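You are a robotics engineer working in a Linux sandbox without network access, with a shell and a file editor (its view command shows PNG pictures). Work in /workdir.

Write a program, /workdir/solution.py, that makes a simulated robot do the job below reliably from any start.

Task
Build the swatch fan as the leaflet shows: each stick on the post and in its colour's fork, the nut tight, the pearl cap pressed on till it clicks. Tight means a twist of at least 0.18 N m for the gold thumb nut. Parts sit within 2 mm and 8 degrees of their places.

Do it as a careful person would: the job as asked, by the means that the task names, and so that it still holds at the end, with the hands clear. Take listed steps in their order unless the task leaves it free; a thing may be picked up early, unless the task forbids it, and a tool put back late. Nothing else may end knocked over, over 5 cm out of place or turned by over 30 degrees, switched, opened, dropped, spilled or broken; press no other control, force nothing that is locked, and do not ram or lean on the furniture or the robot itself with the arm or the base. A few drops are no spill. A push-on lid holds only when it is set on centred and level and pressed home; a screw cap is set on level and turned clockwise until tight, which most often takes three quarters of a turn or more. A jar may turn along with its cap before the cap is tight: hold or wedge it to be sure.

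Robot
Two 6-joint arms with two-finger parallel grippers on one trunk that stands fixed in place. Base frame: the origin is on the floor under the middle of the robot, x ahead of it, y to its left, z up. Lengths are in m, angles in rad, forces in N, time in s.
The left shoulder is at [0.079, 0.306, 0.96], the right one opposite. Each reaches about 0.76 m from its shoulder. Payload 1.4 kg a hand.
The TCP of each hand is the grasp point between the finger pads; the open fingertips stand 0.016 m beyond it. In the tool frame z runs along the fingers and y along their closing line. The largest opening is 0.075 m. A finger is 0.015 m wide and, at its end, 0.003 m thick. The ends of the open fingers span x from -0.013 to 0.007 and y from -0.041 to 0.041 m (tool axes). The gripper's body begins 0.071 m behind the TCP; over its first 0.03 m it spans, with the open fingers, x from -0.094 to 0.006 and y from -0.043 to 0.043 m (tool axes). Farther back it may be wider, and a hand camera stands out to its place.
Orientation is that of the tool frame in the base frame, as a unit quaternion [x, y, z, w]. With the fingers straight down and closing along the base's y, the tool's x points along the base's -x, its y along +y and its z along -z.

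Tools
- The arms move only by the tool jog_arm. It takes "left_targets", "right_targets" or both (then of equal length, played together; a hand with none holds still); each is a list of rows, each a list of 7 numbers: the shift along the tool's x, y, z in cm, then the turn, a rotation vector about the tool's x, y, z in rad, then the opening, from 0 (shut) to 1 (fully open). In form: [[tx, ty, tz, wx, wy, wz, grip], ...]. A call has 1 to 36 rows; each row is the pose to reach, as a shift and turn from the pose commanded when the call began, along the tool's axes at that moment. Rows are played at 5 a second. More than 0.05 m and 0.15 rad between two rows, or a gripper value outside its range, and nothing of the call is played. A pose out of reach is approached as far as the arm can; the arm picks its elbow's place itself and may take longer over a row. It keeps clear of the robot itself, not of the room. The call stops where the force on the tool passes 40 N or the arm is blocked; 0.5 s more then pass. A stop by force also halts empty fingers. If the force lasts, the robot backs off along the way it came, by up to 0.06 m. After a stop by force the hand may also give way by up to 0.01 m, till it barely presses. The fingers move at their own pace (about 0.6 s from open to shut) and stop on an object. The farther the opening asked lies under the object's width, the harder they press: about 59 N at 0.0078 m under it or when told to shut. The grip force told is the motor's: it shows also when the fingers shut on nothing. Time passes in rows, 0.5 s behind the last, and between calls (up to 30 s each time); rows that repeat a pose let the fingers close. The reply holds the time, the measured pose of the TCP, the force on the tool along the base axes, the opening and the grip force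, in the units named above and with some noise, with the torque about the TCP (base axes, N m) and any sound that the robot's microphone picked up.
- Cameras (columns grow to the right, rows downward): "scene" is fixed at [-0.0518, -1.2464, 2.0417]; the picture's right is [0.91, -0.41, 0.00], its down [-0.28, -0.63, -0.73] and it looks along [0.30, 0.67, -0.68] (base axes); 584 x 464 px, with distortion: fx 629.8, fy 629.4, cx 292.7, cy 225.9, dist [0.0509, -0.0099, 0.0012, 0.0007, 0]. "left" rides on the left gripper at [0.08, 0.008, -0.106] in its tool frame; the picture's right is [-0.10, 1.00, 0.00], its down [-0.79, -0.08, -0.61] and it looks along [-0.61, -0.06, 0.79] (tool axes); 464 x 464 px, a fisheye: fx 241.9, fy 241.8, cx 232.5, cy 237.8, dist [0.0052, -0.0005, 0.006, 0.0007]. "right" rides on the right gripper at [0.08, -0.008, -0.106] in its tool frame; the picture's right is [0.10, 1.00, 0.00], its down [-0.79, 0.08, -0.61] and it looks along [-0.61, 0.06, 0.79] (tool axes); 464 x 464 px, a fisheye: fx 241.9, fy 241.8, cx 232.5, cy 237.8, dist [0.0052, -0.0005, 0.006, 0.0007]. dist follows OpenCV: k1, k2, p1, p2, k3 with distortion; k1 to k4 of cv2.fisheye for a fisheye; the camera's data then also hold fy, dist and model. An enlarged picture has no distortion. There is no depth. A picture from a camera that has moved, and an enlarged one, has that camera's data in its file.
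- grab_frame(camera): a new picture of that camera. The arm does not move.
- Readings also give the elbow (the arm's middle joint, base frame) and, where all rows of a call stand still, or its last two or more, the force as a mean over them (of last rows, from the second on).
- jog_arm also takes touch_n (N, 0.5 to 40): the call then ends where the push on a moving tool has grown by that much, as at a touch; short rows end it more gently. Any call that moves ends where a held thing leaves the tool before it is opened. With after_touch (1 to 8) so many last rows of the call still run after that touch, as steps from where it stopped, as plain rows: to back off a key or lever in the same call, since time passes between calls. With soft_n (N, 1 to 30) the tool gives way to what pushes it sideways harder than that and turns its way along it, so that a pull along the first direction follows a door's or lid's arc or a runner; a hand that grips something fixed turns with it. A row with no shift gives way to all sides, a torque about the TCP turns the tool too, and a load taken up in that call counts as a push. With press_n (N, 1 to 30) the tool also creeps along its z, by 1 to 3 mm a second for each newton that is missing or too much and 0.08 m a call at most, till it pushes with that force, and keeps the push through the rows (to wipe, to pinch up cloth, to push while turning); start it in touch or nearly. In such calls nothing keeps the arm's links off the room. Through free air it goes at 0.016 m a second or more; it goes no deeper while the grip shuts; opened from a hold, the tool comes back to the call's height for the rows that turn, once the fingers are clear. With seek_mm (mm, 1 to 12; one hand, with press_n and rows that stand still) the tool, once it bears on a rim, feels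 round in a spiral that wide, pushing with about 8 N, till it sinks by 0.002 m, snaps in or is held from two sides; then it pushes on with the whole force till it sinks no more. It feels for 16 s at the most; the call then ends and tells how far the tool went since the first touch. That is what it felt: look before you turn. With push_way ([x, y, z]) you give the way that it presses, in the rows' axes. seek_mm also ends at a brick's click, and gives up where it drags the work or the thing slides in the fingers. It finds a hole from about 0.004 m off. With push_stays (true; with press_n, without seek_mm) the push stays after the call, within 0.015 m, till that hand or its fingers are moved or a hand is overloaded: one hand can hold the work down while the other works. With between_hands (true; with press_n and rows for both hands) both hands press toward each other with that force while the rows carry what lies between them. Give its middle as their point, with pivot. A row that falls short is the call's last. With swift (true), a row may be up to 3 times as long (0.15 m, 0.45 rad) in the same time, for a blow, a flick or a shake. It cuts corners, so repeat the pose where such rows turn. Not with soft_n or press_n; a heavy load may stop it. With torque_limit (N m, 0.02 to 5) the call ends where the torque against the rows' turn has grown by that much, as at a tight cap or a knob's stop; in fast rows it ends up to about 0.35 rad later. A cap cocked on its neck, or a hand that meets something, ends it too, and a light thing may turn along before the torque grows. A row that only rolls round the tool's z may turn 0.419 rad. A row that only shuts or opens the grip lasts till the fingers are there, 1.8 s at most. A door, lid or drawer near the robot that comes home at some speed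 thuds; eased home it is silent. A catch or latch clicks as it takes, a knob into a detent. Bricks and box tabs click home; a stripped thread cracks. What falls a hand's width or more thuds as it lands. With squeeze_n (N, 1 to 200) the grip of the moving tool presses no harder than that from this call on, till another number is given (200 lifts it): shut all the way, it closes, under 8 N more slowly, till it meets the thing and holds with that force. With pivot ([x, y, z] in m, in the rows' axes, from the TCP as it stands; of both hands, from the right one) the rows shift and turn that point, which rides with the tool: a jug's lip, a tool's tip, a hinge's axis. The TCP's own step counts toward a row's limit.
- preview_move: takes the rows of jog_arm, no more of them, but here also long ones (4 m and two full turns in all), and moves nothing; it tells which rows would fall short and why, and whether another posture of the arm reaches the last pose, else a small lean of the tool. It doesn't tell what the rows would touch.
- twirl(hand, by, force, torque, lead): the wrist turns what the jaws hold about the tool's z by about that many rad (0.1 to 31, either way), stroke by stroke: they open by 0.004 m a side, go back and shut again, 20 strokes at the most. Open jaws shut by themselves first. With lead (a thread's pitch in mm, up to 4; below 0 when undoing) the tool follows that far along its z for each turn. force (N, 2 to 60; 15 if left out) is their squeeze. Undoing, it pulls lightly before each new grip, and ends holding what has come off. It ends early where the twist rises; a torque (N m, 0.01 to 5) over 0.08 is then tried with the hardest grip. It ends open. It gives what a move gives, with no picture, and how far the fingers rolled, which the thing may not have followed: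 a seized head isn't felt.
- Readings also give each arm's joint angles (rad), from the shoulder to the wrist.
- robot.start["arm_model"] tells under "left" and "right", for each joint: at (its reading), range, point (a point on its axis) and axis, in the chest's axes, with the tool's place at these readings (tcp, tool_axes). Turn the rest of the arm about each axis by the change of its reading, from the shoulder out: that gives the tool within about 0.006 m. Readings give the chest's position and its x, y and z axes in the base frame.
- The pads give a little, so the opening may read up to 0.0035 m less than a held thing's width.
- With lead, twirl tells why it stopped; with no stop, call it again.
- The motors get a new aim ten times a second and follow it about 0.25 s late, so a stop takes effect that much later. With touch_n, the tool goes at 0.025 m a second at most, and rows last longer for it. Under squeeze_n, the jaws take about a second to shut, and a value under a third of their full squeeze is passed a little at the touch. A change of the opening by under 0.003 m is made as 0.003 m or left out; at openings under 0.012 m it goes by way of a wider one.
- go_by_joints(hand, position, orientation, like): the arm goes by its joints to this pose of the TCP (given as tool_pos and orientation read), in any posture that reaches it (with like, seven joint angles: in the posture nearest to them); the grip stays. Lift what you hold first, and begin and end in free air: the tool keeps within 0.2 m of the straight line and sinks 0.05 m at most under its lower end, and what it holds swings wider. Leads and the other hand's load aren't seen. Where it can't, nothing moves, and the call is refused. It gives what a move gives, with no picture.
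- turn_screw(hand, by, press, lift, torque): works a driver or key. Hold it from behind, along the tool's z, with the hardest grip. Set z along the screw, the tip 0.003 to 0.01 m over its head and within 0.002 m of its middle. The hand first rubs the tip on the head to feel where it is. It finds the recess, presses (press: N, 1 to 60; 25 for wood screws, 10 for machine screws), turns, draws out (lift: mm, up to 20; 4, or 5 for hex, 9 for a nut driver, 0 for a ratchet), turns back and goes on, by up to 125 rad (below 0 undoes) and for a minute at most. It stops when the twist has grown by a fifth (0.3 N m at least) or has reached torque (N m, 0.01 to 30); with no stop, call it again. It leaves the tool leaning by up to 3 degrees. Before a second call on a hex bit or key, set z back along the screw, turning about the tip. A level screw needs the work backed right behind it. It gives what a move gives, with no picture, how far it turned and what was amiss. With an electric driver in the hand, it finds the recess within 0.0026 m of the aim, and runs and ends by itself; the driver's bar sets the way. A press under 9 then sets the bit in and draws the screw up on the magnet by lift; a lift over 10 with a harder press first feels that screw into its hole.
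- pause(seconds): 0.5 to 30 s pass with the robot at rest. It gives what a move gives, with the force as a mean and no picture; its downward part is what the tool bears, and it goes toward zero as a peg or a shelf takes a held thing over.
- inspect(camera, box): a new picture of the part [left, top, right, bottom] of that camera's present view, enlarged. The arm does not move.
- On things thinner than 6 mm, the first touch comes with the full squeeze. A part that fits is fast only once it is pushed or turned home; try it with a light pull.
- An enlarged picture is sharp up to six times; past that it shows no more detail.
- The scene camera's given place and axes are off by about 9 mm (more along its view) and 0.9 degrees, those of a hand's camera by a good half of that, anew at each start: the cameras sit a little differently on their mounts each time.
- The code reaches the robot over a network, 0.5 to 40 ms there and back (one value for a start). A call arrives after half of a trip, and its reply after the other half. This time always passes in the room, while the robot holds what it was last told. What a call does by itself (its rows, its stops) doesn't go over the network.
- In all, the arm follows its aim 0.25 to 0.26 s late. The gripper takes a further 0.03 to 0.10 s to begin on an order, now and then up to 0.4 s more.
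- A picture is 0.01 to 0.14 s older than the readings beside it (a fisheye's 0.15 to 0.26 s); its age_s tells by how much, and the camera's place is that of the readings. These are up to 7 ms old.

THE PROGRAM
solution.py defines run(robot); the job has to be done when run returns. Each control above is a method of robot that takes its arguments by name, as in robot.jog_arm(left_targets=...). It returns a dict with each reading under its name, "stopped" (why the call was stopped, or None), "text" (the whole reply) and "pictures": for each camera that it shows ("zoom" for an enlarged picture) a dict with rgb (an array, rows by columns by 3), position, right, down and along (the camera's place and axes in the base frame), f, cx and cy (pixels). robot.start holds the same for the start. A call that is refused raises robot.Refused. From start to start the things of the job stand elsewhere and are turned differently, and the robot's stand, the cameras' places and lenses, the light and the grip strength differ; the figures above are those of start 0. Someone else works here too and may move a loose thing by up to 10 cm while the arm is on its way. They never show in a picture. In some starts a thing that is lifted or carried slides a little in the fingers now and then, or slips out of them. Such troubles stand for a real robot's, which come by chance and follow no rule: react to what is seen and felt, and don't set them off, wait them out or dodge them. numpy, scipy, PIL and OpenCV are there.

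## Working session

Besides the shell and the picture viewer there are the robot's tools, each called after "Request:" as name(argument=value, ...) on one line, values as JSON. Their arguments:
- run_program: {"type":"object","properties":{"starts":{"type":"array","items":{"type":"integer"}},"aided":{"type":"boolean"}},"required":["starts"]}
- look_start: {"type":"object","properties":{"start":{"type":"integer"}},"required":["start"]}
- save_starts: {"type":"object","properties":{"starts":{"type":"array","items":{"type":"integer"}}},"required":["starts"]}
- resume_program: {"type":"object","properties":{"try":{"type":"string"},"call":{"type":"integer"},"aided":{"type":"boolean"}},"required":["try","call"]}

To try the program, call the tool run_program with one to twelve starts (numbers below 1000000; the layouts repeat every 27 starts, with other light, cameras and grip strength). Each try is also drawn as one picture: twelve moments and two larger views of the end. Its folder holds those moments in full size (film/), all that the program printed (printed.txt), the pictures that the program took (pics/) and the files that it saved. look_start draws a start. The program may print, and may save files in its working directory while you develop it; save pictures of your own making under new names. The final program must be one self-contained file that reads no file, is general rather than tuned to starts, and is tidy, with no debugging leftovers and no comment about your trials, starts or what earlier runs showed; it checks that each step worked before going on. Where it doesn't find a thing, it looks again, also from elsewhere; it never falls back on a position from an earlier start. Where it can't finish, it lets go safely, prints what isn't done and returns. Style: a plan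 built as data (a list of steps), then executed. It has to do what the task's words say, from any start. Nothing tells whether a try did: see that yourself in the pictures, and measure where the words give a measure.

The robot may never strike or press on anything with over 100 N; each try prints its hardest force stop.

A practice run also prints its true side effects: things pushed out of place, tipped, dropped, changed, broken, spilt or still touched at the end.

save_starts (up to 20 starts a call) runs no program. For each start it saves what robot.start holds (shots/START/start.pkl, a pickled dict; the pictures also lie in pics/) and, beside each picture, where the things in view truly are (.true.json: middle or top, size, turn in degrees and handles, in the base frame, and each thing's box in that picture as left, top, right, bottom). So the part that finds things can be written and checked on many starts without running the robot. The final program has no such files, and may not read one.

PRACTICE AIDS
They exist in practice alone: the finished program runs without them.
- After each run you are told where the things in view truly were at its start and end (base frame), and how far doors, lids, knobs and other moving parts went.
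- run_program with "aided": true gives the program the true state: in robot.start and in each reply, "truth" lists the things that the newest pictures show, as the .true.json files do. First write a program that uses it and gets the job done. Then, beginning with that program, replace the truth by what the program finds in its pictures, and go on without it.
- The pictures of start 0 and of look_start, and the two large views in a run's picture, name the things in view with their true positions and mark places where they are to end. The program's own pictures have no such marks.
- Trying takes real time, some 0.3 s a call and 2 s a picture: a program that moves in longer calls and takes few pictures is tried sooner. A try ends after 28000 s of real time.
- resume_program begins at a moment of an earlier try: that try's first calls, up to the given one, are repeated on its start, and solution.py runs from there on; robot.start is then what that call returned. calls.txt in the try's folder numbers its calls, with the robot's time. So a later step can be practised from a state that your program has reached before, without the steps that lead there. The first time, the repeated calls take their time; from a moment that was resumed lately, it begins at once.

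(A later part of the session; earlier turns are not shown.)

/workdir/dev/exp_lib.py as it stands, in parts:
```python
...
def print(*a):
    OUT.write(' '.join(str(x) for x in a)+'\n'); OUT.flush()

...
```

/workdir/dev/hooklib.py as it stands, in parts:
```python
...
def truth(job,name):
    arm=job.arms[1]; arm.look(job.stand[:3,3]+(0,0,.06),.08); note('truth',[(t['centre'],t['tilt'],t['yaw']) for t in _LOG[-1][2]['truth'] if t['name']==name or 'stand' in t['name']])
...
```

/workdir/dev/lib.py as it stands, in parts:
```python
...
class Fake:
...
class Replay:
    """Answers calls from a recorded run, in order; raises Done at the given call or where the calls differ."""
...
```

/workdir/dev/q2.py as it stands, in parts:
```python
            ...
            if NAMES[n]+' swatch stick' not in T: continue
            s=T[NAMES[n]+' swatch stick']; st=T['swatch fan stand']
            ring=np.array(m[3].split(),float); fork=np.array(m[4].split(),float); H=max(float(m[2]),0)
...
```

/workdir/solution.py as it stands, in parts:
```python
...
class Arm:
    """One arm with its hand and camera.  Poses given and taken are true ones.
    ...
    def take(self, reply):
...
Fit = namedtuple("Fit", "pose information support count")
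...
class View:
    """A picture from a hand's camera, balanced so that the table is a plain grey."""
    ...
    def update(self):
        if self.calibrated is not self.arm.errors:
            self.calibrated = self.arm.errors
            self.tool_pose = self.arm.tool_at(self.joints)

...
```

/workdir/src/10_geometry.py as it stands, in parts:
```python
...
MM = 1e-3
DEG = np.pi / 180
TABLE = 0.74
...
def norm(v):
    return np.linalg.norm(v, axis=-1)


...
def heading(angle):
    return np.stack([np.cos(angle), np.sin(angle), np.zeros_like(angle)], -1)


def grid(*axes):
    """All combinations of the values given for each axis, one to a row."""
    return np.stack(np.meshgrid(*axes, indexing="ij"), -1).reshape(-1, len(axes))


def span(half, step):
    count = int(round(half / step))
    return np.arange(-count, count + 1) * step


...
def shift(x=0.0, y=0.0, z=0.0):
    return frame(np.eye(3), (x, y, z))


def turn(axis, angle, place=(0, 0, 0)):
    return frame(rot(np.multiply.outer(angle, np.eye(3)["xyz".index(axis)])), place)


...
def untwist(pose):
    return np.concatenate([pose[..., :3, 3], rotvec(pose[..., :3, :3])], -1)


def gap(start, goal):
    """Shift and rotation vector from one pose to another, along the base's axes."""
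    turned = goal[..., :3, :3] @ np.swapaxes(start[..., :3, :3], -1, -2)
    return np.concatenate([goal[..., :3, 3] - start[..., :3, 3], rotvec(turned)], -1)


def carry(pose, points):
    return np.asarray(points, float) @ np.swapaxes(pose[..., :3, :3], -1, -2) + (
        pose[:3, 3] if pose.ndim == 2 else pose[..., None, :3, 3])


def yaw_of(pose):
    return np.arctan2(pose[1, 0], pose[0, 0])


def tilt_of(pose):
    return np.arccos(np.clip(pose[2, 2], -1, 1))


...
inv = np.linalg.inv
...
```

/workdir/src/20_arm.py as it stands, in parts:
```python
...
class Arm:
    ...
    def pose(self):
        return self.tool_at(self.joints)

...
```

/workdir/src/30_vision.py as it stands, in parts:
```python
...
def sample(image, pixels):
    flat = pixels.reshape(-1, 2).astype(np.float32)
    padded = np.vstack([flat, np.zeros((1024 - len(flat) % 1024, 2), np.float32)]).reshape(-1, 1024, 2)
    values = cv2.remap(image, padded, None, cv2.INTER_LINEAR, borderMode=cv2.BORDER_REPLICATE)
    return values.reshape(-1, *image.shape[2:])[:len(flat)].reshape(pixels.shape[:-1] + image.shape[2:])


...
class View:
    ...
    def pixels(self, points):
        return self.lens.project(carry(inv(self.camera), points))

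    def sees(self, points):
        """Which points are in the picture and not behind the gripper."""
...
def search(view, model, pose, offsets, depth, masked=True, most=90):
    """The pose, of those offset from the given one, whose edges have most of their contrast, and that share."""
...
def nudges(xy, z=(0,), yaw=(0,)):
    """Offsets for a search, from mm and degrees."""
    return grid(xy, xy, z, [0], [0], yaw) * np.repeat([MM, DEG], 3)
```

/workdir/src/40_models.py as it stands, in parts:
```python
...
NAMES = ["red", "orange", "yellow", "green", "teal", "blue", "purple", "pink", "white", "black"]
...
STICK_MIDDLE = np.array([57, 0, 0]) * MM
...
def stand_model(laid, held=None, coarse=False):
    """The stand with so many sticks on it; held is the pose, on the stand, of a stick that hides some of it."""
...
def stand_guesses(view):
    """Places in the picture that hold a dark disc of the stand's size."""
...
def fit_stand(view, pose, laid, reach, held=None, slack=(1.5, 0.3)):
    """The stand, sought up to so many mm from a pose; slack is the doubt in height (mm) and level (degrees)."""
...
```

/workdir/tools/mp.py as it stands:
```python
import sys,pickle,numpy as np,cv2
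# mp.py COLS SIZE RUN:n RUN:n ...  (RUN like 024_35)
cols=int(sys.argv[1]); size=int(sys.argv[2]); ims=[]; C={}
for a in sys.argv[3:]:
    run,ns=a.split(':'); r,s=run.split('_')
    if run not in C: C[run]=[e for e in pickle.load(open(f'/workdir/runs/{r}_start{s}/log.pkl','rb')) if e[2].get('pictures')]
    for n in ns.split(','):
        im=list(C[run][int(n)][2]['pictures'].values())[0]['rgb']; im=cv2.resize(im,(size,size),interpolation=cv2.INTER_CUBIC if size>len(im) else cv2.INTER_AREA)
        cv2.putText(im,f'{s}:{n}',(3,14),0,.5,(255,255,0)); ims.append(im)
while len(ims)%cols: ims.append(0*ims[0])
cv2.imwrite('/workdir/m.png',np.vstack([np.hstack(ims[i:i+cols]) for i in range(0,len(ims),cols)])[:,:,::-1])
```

View /workdir/m.png

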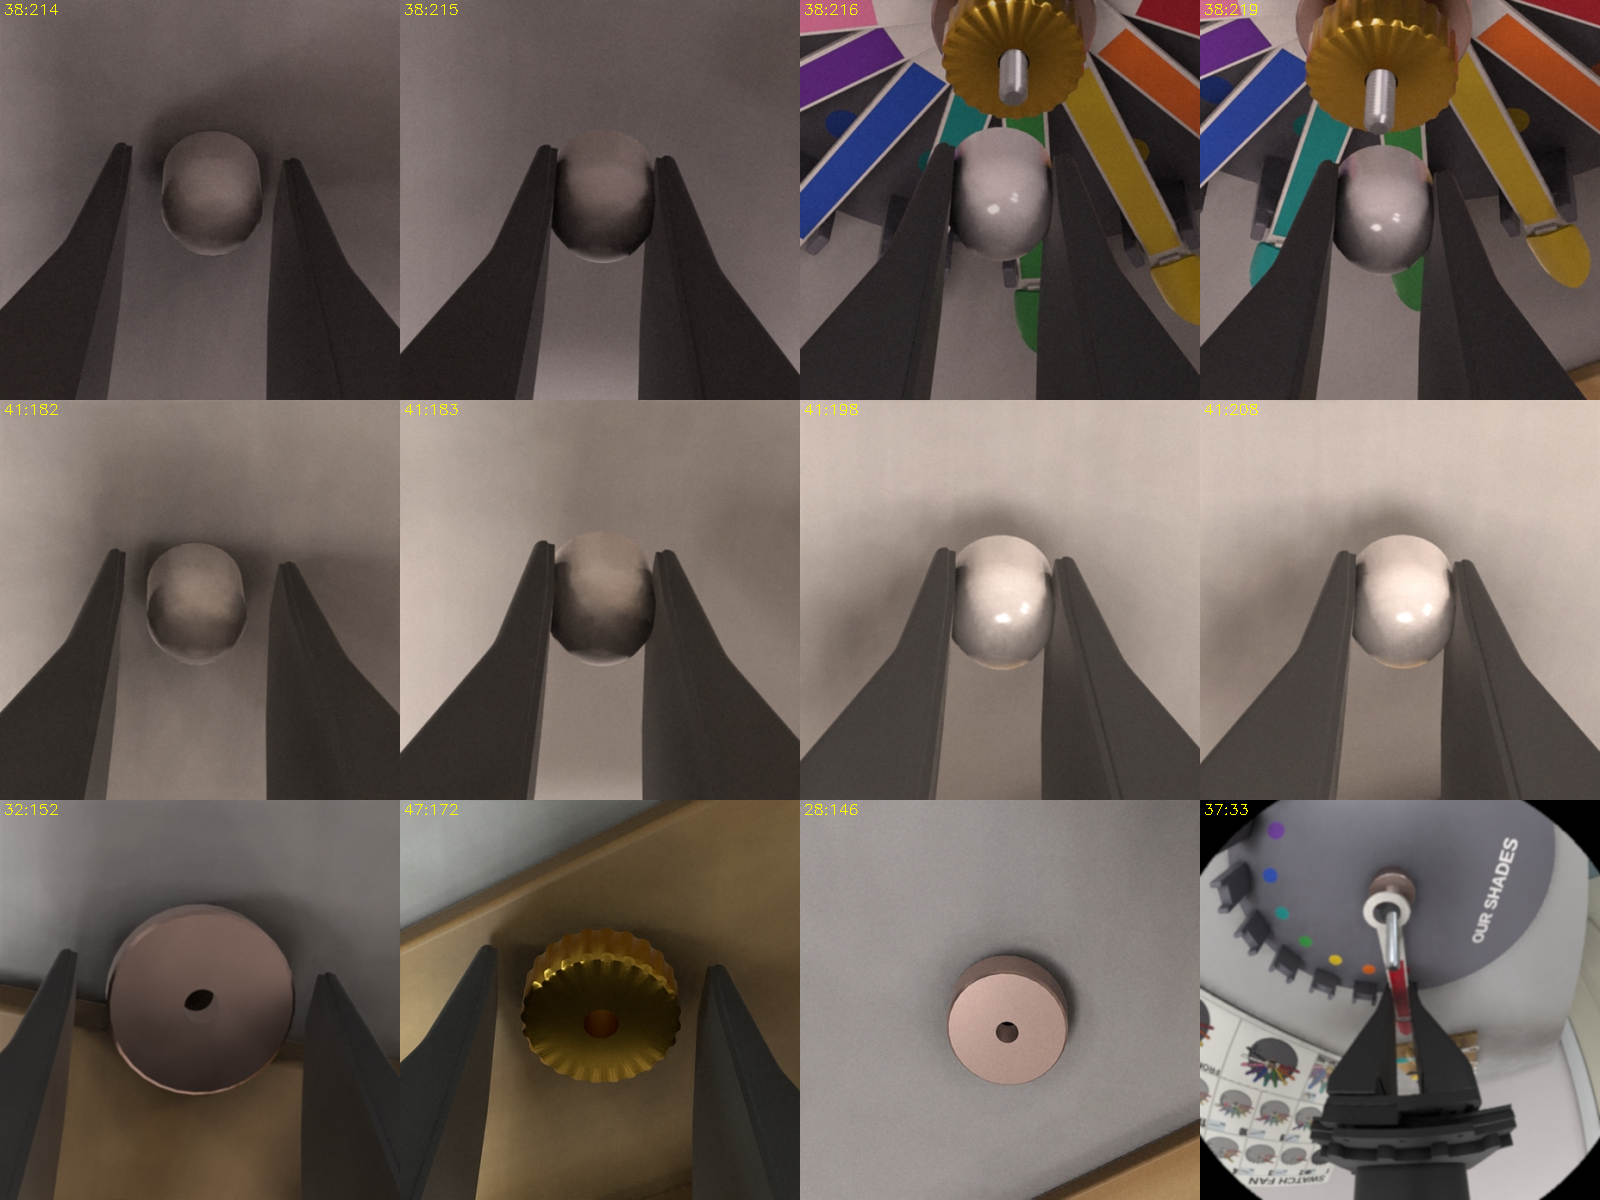

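```bash
cd /workdir/dev; cat > rec.py <<'E'
"""rec.py RUN...: replays a run with its own code and records the vision calls."""
from lib import *
import copy
def record(name):
    src=open(f'/workdir/runs/{name}/solution.py').read().split('# ---- dev tail')[0]; ns={'note':lambda *a:None,'__name__':'sol'}
    exec(compile(src,'sol','exec'),ns); R=Replay(name); out=[]; depth=[0]
    init=ns['View'].__init__
    def vinit(s,p,a): init(s,p,a); s.call=R.i
    ns['View'].__init__=vinit
    def pack(x):
        if isinstance(x,ns['View']): a=x.arm; return {'view':x.call,'side':a.side,'errors':a.errors.copy(),'mount':a.mount.copy(),'gain':a.gain.copy()}
        if isinstance(x,ns['Part']): return {'part':[k for k in('COVER','NUT','CAP') if ns[k] is x][0]}
        if isinstance(x,ns['Fit']): return {'fit':tuple(x)}
        if isinstance(x,(list,tuple)): return [pack(y) for y in x]
        if isinstance(x,np.ndarray): return x.copy()
        return x if isinstance(x,(int,float,str,type(None),np.floating,np.bool_,np.integer)) else None
    def wrapf(k):
        f=ns[k]
        def g(*a,**kw):
            fr=sys._getframe(1); e=None
            if not depth[0]:
                e=dict(fn=k,caller=fr.f_code.co_name,caller2=fr.f_back.f_code.co_name,args=pack(a),kw=kw,loc={q:pack(v) for q,v in fr.f_locals.items() if q in('held','number','reach','done','count')})
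                j=fr.f_locals.get('self')
                if j is not None: e.update(stand=pack(j.stand),laid=j.laid)
            depth[0]+=1
            try: r=f(*a,**kw)
            finally: depth[0]-=1
            if e: e['res']=pack(r); out.append(e)
            return r
        ns[k]=g
    for k in('fit_stand','fit_stick','find_stand','find_stick','fit_part','find_part','round_spots','footing','clutter','quality'): wrapf(k)
    try: ns['run'](R)
    except Done as e: print('stopped at',e)
    pickle.dump(out,open(f'/workdir/runs/{name}/rec.pkl','wb')); print(name,len(out),R.i,len(R.log))
for n in sys.argv[1:]: record(n)
E
cat >> lib.py <<'E'
class Run:
    def __init__(s,name):
        s.name=name; s.log=pickle.load(open(f'/workdir/runs/{name}/log.pkl','rb')); s.rec=pickle.load(open(f'/workdir/runs/{name}/rec.pkl','rb')); s.arms={k:Arm(Fake(s.log[0][2]),k) for k in('left','right')}
        s.picno={}; n=-1
        for i,e in enumerate(s.log):
            if e[2].get('pictures'): n+=1; s.picno[i]=n
    def un(s,x):
        import copy
        if isinstance(x,dict) and 'view' in x:
            a=copy.copy(s.arms[x['side']]); i=x['view']; j=i
            while x['side']+'_tool_pos' not in s.log[j][2] or (j>0 and s.log[j][0] in('grab_frame','inspect')): j-=1
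            while j>0 and s.log[j][0]=='jog_arm' and x['side']+'_targets' not in s.log[j][1]: j-=1
            a.take(s.log[j][2]); a.errors,a.mount,a.gain=x['errors'],x['mount'],x['gain']
            v=View(list(s.log[i][2]['pictures'].values())[0],a); v.truth={t['name']:t for t in s.log[i][2].get('truth',[])}; v.tag=f'{s.name[9:]}:{s.picno[i]}'; return v
        if isinstance(x,dict) and 'part' in x: return globals()[x['part']]
        if isinstance(x,dict) and 'fit' in x: return Fit(*x['fit'])
        if isinstance(x,list): return [s.un(y) for y in x]
        return x
    def calls(s,fn,caller=None):
        for e in s.rec:
            if e['fn']==fn and (caller is None or e['caller'] in caller.split()): yield e
def runs(pat='024'): return [d.split('/')[-2] for d in sorted(glob.glob(f'/workdir/runs/{pat}*/rec.pkl'))]
def pmap(f,xs):
    import multiprocessing as mp
    cv2.setNumThreads(1)
    with mp.Pool(2) as p: return p.map(f,xs,1)
MD=np.array([1e3,1e3,1e3,57.3,57.3,57.3])
E
export OMP_NUM_THREADS=1 OPENBLAS_NUM_THREADS=1; time (ls /workdir/runs | grep ^024 | xargs -P2 -n3 python3 rec.py)
```

```text
Stopped because the orange stick could not be picked up. Not done: lay the orange stick; lay the yellow stick; lay the green stick; lay the teal stick; turn the stand; lay the blue stick; lay the purple stick; lay the pink stick; lay the white stick; lay the black stick; look over the table; put on the hub cover; put on the thumb nut; tighten the thumb nut; press on the pearl cap.
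024_start35 120 205 206
Stopped because the teal stick is nowhere to be seen. Not done: lay the teal stick; turn the stand; lay the blue stick; lay the purple stick; lay the pink stick; lay the white stick; lay the black stick; look over the table; put on the hub cover; put on the thumb nut; tighten the thumb nut; press on the pearl cap.
024_start37 198 325 326
024_start38 504 702 703
024_start28 427 607 608
Stopped because the white stick is not seen in the hand. Not done: lay the white stick; lay the black stick; look over the table; put on the hub cover; put on the thumb nut; tighten the thumb nut; press on the pearl cap.
024_start30 254 461 462
024_start32 473 835 836
Stopped because the white stick is not seen in the hand. Not done: lay the white stick; lay the black stick; look over the table; put on the hub cover; put on the thumb nut; tighten the thumb nut; press on the pearl cap.
024_start43 216 387 388
024_start47 440 687 688
024_start48 386 567 568
Stopped because the stand is not where it was. Not done: put on the hub cover; put on the thumb nut; tighten the thumb nut; press on the pearl cap.
024_start39 498 670 671
Stopped because the white stick is not seen in the hand. Not done: lay the white stick; lay the black stick; look over the table; put on the hub cover; put on the thumb nut; tighten the thumb nut; press on the pearl cap.
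024_start40 299 494 495
Stopped because the pearl cap is not seen in the hand. Not done: press on the pearl cap.
024_start41 507 696 697
real	9m31.941s
user	16m58.278s
sys	0m44.586s
```

```bash
cd /workdir/dev; cat > c1.py <<'E'
from lib import *
def work(name):
    R=Run(name); out=[]
    items=[]
    for e in R.calls('fit_stick','pick_stick'):
        items.append((R.un(e['args'][0]),R.un(e['res']),'close'))
    for e in R.calls('find_stick','find_sticks'):
        if e['res']: items.append((*R.un(e['res']),'far'))
    for v,f,kind in items:
        if f.support<.7: continue
        mid=carry(f.pose,STICK_MIDDLE); T=R.log[0][2]['truth']+list(v.truth.values())
        c=[(norm(np.array(t['centre'])-mid),t['name'].split()[0]) for t in T if 'swatch stick' in t['name']]
        d,nm=min(c)
        if d>0.02 and kind=='close': continue
        def med(xs,ys):
            p=carry(f.pose,grid(xs,ys,[0])*MM); p=p[v.sees(p)]
            return np.median(sample(v.image,v.pixels(p)),0) if len(p)>2 else np.full(3,np.nan)
        out.append((name[9:],v.arm.side,kind,nm,med(np.arange(34,60,2),[-1,0,1]),med(np.arange(13,27,2),[-1,0,1]),v.tag,d))
    return out
if __name__=='__main__':
    D=sum(pmap(work,runs()),[]); pickle.dump(D,open('c1.pkl','wb'))
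    for nm in NAMES:
        for kind in('close','far'):
            S=np.array([np.log(d[4]+12)-np.log(d[5]+12) for d in D if d[3]==nm and d[2]==kind]); S=S[np.isfinite(S).all(1)]
            F=np.c_[S[:,0]-S[:,1],S[:,2]-S[:,1],S.mean(1)]
            print(nm,kind,len(S),'R-G,B-G,light',np.percentile(F,0,0).round(2),np.median(F,0).round(2),np.percentile(F,100,0).round(2))
E
python3 c1.py
```

```text
red close 22 R-G,B-G,light [ 0.84  0.12 -1.47] [ 1.78  0.58 -1.36] [ 2.01  0.73 -1.  ]
red far 12 R-G,B-G,light [ 0.95  0.13 -1.15] [ 1.25  0.23 -1.  ] [ 1.51  0.38 -0.93]
orange close 26 R-G,B-G,light [ 0.37 -1.52 -1.26] [ 0.64 -0.66 -0.86] [ 0.71 -0.14 -0.54]
orange far 9 R-G,B-G,light [-0.77 -0.79 -0.82] [ 0.63 -0.7  -0.67] [ 0.67 -0.58 -0.63]
yellow close 29 R-G,B-G,light [ 0.12 -1.96 -0.93] [ 0.13 -1.43 -0.73] [ 0.15 -0.85 -0.51]
yellow far 15 R-G,B-G,light [ 0.12 -1.44 -0.56] [ 0.12 -1.17 -0.5 ] [ 0.14 -0.71 -0.38]
green close 22 R-G,B-G,light [-0.93 -0.71 -1.19] [-0.69 -0.56 -0.94] [-0.18 -0.14 -0.4 ]
green far 12 R-G,B-G,light [-0.75 -0.61 -0.91] [-0.66 -0.56 -0.79] [-0.02  0.02  0.08]
teal close 25 R-G,B-G,light [-2.   -0.01 -1.28] [-1.17  0.   -1.01] [-0.62  0.02 -0.79]
teal far 12 R-G,B-G,light [-1.5  -0.02 -0.91] [-1.02  0.   -0.77] [-0.83  0.01 -0.71]
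blue close 14 R-G,B-G,light [-0.67  0.36 -1.12] [-0.33  0.7  -0.94] [-0.09  0.82 -0.6 ]
blue far 13 R-G,B-G,light [-0.42  0.26 -0.81] [-0.35  0.69 -0.78] [ 0.5   0.74 -0.23]
purple close 21 R-G,B-G,light [ 0.27  0.55 -1.12] [ 0.58  0.92 -0.95] [ 0.76  1.14 -0.78]
purple far 11 R-G,B-G,light [ 0.33  0.62 -0.87] [ 0.48  0.81 -0.8 ] [ 0.67  1.06 -0.68]
pink close 17 R-G,B-G,light [ 0.33 -0.51 -1.  ] [ 0.53  0.28 -0.37] [ 0.64  0.3  -0.24]
pink far 11 R-G,B-G,light [ 0.44 -0.79 -0.7 ] [ 0.48  0.25 -0.23] [ 0.65  0.26 -0.15]
white close 58 R-G,B-G,light [-0.03 -0.01 -0.55] [-0.02  0.02 -0.09] [0.01 0.03 0.07]
white far 10 R-G,B-G,light [-0.03  0.01 -0.  ] [-0.02  0.02  0.05] [-0.01  0.03  0.18]
black close 14 R-G,B-G,light [ 0.    0.02 -2.  ] [ 0.02  0.04 -1.53] [ 0.04  0.14 -1.34]
black far 12 R-G,B-G,light [-0.   -0.01 -1.57] [ 0.02  0.03 -1.48] [ 0.05  0.05 -1.14]
```

```bash
cd /workdir/dev; export OMP_NUM_THREADS=1 OPENBLAS_NUM_THREADS=1; cat > c2.py <<'E'
from lib import *
def share(v,pose,laid,held):
    return search(v,stand_model(laid,None if held is None else inv(pose)@held,True),pose,np.zeros((1,6)),2*MM,most=250)[1]
def work(name):
    R=Run(name); out=[]; rng=np.random.default_rng(1)
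    for k,e in enumerate(R.calls('fit_stand')):
        a=R.un(e['args']); v,pose,laid,reach=a[:4]; held=a[4] if len(a)>4 else None; f=R.un(e['res'])
        out.append(('pos',v.tag,e['caller'],laid,f.support,f.count,share(v,f.pose,laid,held),norm(gap(pose,f.pose)[:2])))
        if k%2==0 and f.support>.65:
            d=rng.choice([0.006,0.012,0.02,0.03,0.06]); off=turn('z',rng.choice([0,0,22,-22,10,40])*DEG,d*heading(rng.uniform(0,7)))
            if rng.random()<.2: off=turn('z',rng.choice([22,-22,10,44])*DEG)
            g=fit_stand(v,f.pose@off,laid,reach,held,**e['kw'])
            er=untwist(inv(f.pose)@g.pose)
            if norm(er[:2])>2.5*MM or abs(er[5])>2*DEG: out.append(('neg',v.tag,e['caller'],laid,g.support,g.count,share(v,g.pose,laid,held),er*MD))
    return out
if __name__=='__main__':
    D=sum(pmap(work,runs()),[]); pickle.dump(D,open('c2.pkl','wb'))
    for kind in('pos','neg'):
        for lo,hi in((0,0),(1,4),(5,9),(10,10)):
            A=np.array([d[4:7] for d in D if d[0]==kind and lo<=d[3]<=hi])
            print(kind,lo,hi,len(A),'sup',np.percentile(A[:,0],[0,1,5,50,95,99,100]).round(2),'share',np.percentile(A[:,2],[0,1,5,50,95,99,100]).round(2),'n',np.percentile(A[:,1],[0,1,50,100]))
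    for d in sorted([d for d in D if d[0]=='pos'],key=lambda d:d[4]+d[6])[:25]: print(d[1:4],np.round(d[4:],3))
    for d in sorted([d for d in D if d[0]=='neg'],key=lambda d:-d[4]-d[6])[:15]: print(d[1:4],np.round(d[4:7],2),d[7].round(1))
E
time python3 c2.py
```

```text
pos 0 0 265 sup [0.1  0.89 0.91 0.95 0.98 0.98 0.99] share [-0.04  0.48  0.56  0.89  0.97  0.98  0.98] n [ 16.   142.64 175.   243.  ]
pos 1 4 375 sup [0.84 0.86 0.87 0.94 0.97 0.97 0.98] share [0.54 0.61 0.64 0.81 0.9  0.93 0.94] n [134.   141.48 188.   262.  ]
pos 5 9 428 sup [0.67 0.71 0.73 0.85 0.93 0.95 0.98] share [0.43 0.44 0.46 0.57 0.72 0.76 0.79] n [160.   164.54 237.5  293.  ]
pos 10 10 139 sup [0.64 0.64 0.68 0.87 0.93 0.94 0.95] share [0.39 0.4  0.41 0.53 0.61 0.63 0.65] n [244.   247.38 319.   413.  ]
neg 0 0 104 sup [0.   0.01 0.02 0.11 0.25 0.31 0.43] share [-0.08 -0.08 -0.06  0.02  0.27  0.57  0.76] n [ 1.    2.03 18.5  86.  ]
neg 1 4 175 sup [0.01 0.01 0.03 0.08 0.49 0.57 0.59] share [-0.11 -0.1  -0.08 -0.02  0.19  0.34  0.45] n [  3.     3.74  18.   145.  ]
neg 5 9 182 sup [0.02 0.04 0.06 0.12 0.51 0.59 0.59] share [-0.11 -0.1  -0.07  0.01  0.24  0.35  0.41] n [ 13.    14.81  43.   235.  ]
neg 10 10 58 sup [0.05 0.05 0.06 0.14 0.4  0.43 0.44] share [-0.08 -0.07 -0.06  0.04  0.18  0.22  0.25] n [ 18.    26.55  67.5  169.  ]
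('35:23', 'see_both', 0) [ 0.096 16.    -0.041  0.006]
('39:201', 'see_stand', 10) [  0.638 244.      0.402   0.   ]
('39:225', 'see_stand', 10) [  0.645 247.      0.412   0.   ]
('39:222', 'see_stand', 10) [  0.677 266.      0.391   0.003]
('39:196', 'see_stand', 10) [  0.665 251.      0.411   0.005]
('39:255', 'see_stand', 10) [  0.645 248.      0.432   0.001]
('39:250', 'see_stand', 10) [  0.682 250.      0.397   0.001]
('39:253', 'see_stand', 10) [  0.687 254.      0.396   0.001]
('39:199', 'see_stand', 10) [  0.685 254.      0.398   0.   ]
('39:237', 'see_stand', 10) [  0.658 249.      0.435   0.002]
('39:251', 'see_stand', 10) [  0.702 259.      0.412   0.   ]
('39:223', 'see_stand', 10) [  0.696 260.      0.422   0.001]
('39:197', 'see_stand', 10) [  0.702 259.      0.432   0.   ]
('40:157', 'see_both', 8) [  0.699 250.      0.441   0.001]
('39:168', 'see_both', 8) [  0.689 250.      0.456   0.   ]
('39:157', 'see_both', 8) [  0.667 260.      0.48    0.001]
('40:172', 'see_both', 8) [  0.716 242.      0.437   0.001]
('40:184', 'see_both', 8) [  0.722 246.      0.433   0.001]
('40:142', 'see_both', 8) [  0.713 253.      0.445   0.001]
('39:169', 'see_both', 8) [  0.718 239.      0.447   0.   ]
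('39:227', 'see_stand', 10) [  0.683 301.      0.482   0.003]
('40:145', 'see_both', 8) [  0.734 248.      0.436   0.001]
('39:204', 'see_stand', 10) [  0.712 297.      0.459   0.002]
('40:165', 'see_both', 8) [  0.732 257.      0.441   0.001]
('40:163', 'see_both', 8) [  0.734 248.      0.443   0.   ]
('48:26', 'see_both', 0) [ 0.31 57.    0.76] [ 2.3 -1.2  1.   0.1  0.1  1.6]
('47:56', 'see_both', 2) [  0.59 100.     0.33] [ 0.1  0.  -0.1  0.   0.1 22.1]
('43:53', 'see_both', 2) [  0.55 107.     0.37] [ 0.1  0.  -0.   0.   0.1 22.1]
('32:100', 'see_both', 6) [  0.59 129.     0.26] [ -0.1   0.    0.    0.1  -0.1 -22.1]
('48:36', 'check_stick', 0) [ 0.25 45.    0.57] [4.6 0.6 0.5 0.  0.2 3.7]
('28:56', 'see_both', 3) [  0.5  103.     0.28] [ 0.1 -0.1  0.   0.1 -0.  22.1]
('40:63', 'check_stick', 0) [ 0.24 39.    0.55] [5.6 0.8 0.7 0.1 0.2 4.5]
('30:110', 'see_both', 5) [  0.59 121.     0.19] [  0.   0.  -0.   0.   0. -22.]
('32:55', 'see_both', 2) [ 0.54 93.    0.24] [-0.  -0.1  0.1  0.  -0.1 22. ]
('39:110', 'see_both', 6) [  0.54 235.     0.23] [  0.1   0.   -0.   -0.    0.  -22. ]
('30:101', 'see_both', 4) [  0.58 125.     0.19] [  0.  -0.   0.  -0.   0. -22.]
('43:98', 'see_both', 6) [  0.54 173.     0.22] [  0.1  -0.    0.1  -0.    0.1 -22. ]
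('38:50', 'see_both', 2) [ 0.51 93.    0.25] [ 0.   0.1 -0.  -0.1  0.1 22. ]
('40:101', 'see_both', 4) [  0.56 141.     0.2 ] [ -0.1  -0.    0.4  -0.1   0.  -22.1]
('47:99', 'see_both', 6) [  0.55 172.     0.21] [ -0.  -0.   0.  -0.  -0. -22.]
real	0m59.311s
user	1m46.500s
sys	0m5.473s
```

```bash
cd /workdir; for s in 30 40; do grep -m40 -E "cal |TROUBLE|DONE cal" runs/024_start$s/out.txt | head -34 | cut -c1-130 | grep -v left; done; for s in 28 32 35 37 38 39 41 43 47 48; do echo $s $(grep -c "cal left" runs/024_start$s/out.txt) $(grep -c "cal right" runs/024_start$s/out.txt); done
```

```text
[36/17] cal right 0.95 210 [-9.44 -5.   -8.52  0.94  1.98  0.92]
[38/18] cal right 0.9 181 [ 1.23 -1.41 -0.04 -0.17  0.   -0.18]
[38/18] TROUBLE the right camera does not show the stand
[60/28] cal right 0.93 202 [ 0.34  1.56  1.02  0.83 -0.11  0.14]
[62/29] cal right 0.93 167 [ 1.07  0.99 -0.22  0.26  0.06 -0.09]
[64/30] cal right 0.94 171 [-0.2  -0.08 -0.93  0.07 -0.01 -0.1 ]
[66/31] cal right 0.95 218 [ 0.06 -0.11 -0.13  0.03 -0.11  0.11]
[68/32] cal right 0.92 183 [ 1.96  1.17 -0.62 -0.16 -0.02  0.11]
[68/32] DONE calibrate the arms
[380/141] TROUBLE the white stick is not seen in the hand
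[403/147] TROUBLE the white stick is not seen in the hand
[429/155] TROUBLE the white stick is not seen in the hand
[454/162] TROUBLE the white stick is not seen in the hand
[28/13] cal right 0.94 195 [-26.07 -20.51   8.93  -3.31   4.03  -2.17]
[38/18] TROUBLE the right camera does not show the stand
[56/26] cal right 0.94 181 [-4.01  6.97 -3.56  0.89  0.73 -0.07]
[68/32] TROUBLE the right camera does not show the stand
[88/41] cal right 0.95 198 [ 0.12 -1.01  0.81 -0.12 -0.09 -0.13]
[90/42] cal right 0.94 181 [ 1.12  0.3   2.98 -0.24  0.37 -0.05]
[92/43] cal right 0.94 179 [ 0.01  1.22 -1.37 -0.13  0.06 -0.12]
[94/44] cal right 0.95 217 [-0.53 -0.72 -0.26 -0.74  0.14  0.45]
[96/45] cal right 0.91 155 [-1.06  1.97 -1.08 -0.15 -0.02 -0.3 ]
[98/46] cal right 0.95 188 [-2.37 -1.18 -2.01 -0.43  0.25  0.19]
[98/46] DONE calibrate the arms
[418/166] TROUBLE the white stick does not go down into its fork
[441/172] TROUBLE the white stick is not seen in the hand
28 5 5
32 5 7
35 6 6
37 6 6
38 7 7
39 7 5
41 7 7
43 7 7
47 7 5
48 7 6
```

```bash
cd /workdir; python3 tools/mp.py 4 400 024_30:12,13,14,16 024_40:12,14,15,16; cd dev; cat > c3.py <<'E'
from lib import *
for name in('024_start30','024_start40'):
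    R=Run(name)
    for e in R.calls('find_stand','calibrate'):
        v=R.un(e['args'][0])
        if v.arm.side!='right' or int(v.tag.split(':')[1])>18: continue
        t=v.truth['swatch fan stand']; print(v.tag,e['res'] is not None,'true',t['centre'],t['yaw'],'guesses',np.round(stand_guesses(v),3).tolist(),v.arm.gain)
        for place in stand_guesses(v)[:1]+[t['centre'][:2]]:
            offsets = nudges(span(12, 4), span(15, 12), np.arange(0, 360, 4))
            pose,sc = search(v, stand_model(0, coarse=True), shift(*place, TABLE), offsets, 3 * MM)
            f=fit_stand(v,pose,0,10,None,(15,3)); print('    ',round(sc,2),pose[:3,3],round(yaw_of(pose)/DEG),'->',round(f.support,2),f.count,f.pose[:3,3],round(yaw_of(f.pose)/DEG),round(tilt_of(f.pose)/DEG,1))
E
python3 c3.py
```

```text
30:12 False true [0.523, 0.097, 0.778] 108.0 guesses [[0.545, 0.055], [0.325, 0.055], [0.31, 0.525]] [1.041 1.088 1.153]
     0.08 [0.537 0.059 0.728] 44 -> 0.18 39 [0.519 0.057 0.738] 35 0.9
     0.32 [0.527 0.089 0.728] 112 -> 0.89 175 [0.525 0.089 0.727] 109 2.4
30:13 False true [0.523, 0.097, 0.778] 108.0 guesses [[0.535, 0.065], [0.35, 0.21], [0.74, 0.235]] [1.041 1.088 1.153]
     0.18 [0.547 0.077 0.728] 20 -> 0.24 58 [0.549 0.078 0.726] 22 0.1
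     0.39 [0.527 0.089 0.74 ] 112 -> 0.95 156 [0.527 0.086 0.738] 109 2.7
30:14 False true [0.523, 0.097, 0.778] 108.0 guesses [[0.54, 0.06], [0.33, 0.15], [0.315, 0.24]] [1.041 1.088 1.153]
     0.12 [0.54  0.072 0.728] 20 -> 0.23 61 [0.544 0.084 0.723] 13 0.9
     0.45 [0.535 0.089 0.728] 112 -> 0.94 165 [0.528 0.084 0.733] 109 2.8
30:15 False true [0.523, 0.097, 0.778] 108.0 guesses [[0.54, 0.055], [0.295, 0.565], [0.715, 0.47]] [1.041 1.088 1.153]
     0.1 [0.552 0.063 0.728] 80 -> 0.15 29 [0.555 0.061 0.744] 75 3.1
     0.56 [0.527 0.093 0.728] 112 -> 0.97 204 [0.525 0.087 0.734] 109 2.6
30:16 False true [0.523, 0.097, 0.778] 108.0 guesses [[0.54, 0.06], [0.33, 0.105], [0.305, 0.545]] [1.041 1.088 1.153]
     0.09 [0.528 0.072 0.728] -4 -> 0.22 61 [0.518 0.076 0.735] -13 1.4
     0.43 [0.531 0.093 0.728] 112 -> 0.93 163 [0.526 0.09  0.732] 109 2.5
30:17 True true [0.523, 0.097, 0.778] 108.0 guesses [[0.275, 0.145], [0.285, 0.03], [0.55, 0.055]] [1.041 1.088 1.153]
     0.05 [0.263 0.157 0.752] 128 -> 0.12 24 [0.27  0.155 0.749] 132 0.8
     0.61 [0.527 0.089 0.728] 108 -> 0.95 211 [0.525 0.086 0.731] 110 2.2
30:18 True true [0.523, 0.097, 0.778] 108.0 guesses [[0.555, 0.105], [0.285, 0.065], [0.275, 0.15]] [1.041 1.088 1.153]
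     0.11 [0.543 0.105 0.752] 112 -> 0.9 181 [0.523 0.108 0.74 ] 110 0.2
     0.51 [0.523 0.109 0.74 ] 112 -> 0.9 181 [0.523 0.108 0.74 ] 110 0.2
40:12 False true [0.465, 0.058, 0.778] -146.0 guesses [[0.315, 0.575], [0.685, 0.595], [0.635, 0.23]] [1.058 1.063 1.09 ]
     0.02 [0.323 0.579 0.752] 28 -> 0.05 8 [0.343 0.573 0.737] 23 0.7
     0.19 [0.469 0.07  0.752] -140 -> 0.6 108 [0.466 0.07  0.765] -151 1.5
40:13 True true [0.465, 0.058, 0.778] -146.0 guesses [[0.35, 0.255], [0.7, 0.53], [0.45, 0.11]] [1.058 1.063 1.09 ]
     0.18 [0.362 0.259 0.752] 4 -> 0.13 17 [0.368 0.264 0.764] 12 1.4
     0.15 [0.477 0.07  0.74 ] -40 -> 0.15 40 [0.481 0.079 0.743] -46 0.3
40:14 False true [0.465, 0.058, 0.778] -146.0 guesses [[0.29, 0.205], [0.315, 0.29], [0.7, 0.585]] [1.058 1.063 1.09 ]
     0.11 [0.286 0.209 0.728] -120 -> 0.01 2 [0.277 0.202 0.736] -126 0.2
     0.36 [0.453 0.058 0.74 ] -148 -> 0.94 178 [0.452 0.056 0.741] -147 0.4
40:15 False true [0.465, 0.058, 0.778] -146.0 guesses [[0.715, 0.565], [0.38, 0.565], [0.3, 0.175]] [1.058 1.063 1.09 ]
     0.01 [0.703 0.573 0.74 ] -60 -> 0.05 12 [0.707 0.564 0.761] -23 0.8
     0.57 [0.453 0.054 0.74 ] -148 -> 0.94 181 [0.455 0.055 0.739] -147 0.7
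40:16 False true [0.465, 0.058, 0.778] -146.0 guesses [[0.345, 0.6], [0.705, 0.485], [0.285, 0.545]] [1.058 1.063 1.09 ]
     0.01 [0.345 0.604 0.752] -140 -> 0.1 20 [0.348 0.604 0.746] -148 0.8
     0.79 [0.457 0.054 0.74 ] -148 -> 0.95 217 [0.457 0.055 0.738] -147 1.0
40:17 False true [0.465, 0.058, 0.778] -146.0 guesses [[0.73, 0.52], [0.335, 0.595], [0.275, 0.05]] [1.058 1.063 1.09 ]
     0.11 [0.718 0.512 0.752] -28 -> 0.15 33 [0.735 0.518 0.762] -25 1.5
     0.34 [0.457 0.054 0.74 ] -148 -> 0.92 156 [0.457 0.053 0.74 ] -148 1.0
40:18 False true [0.465, 0.058, 0.778] -146.0 guesses [[0.34, 0.59], [0.655, 0.57], [0.28, -0.04]] [1.058 1.063 1.09 ]
     0.02 [0.336 0.594 0.74 ] 168 -> 0.13 26 [0.34  0.592 0.753] 173 0.7
     0.55 [0.461 0.05  0.74 ] -144 -> 0.97 191 [0.462 0.056 0.734] -147 1.7
```

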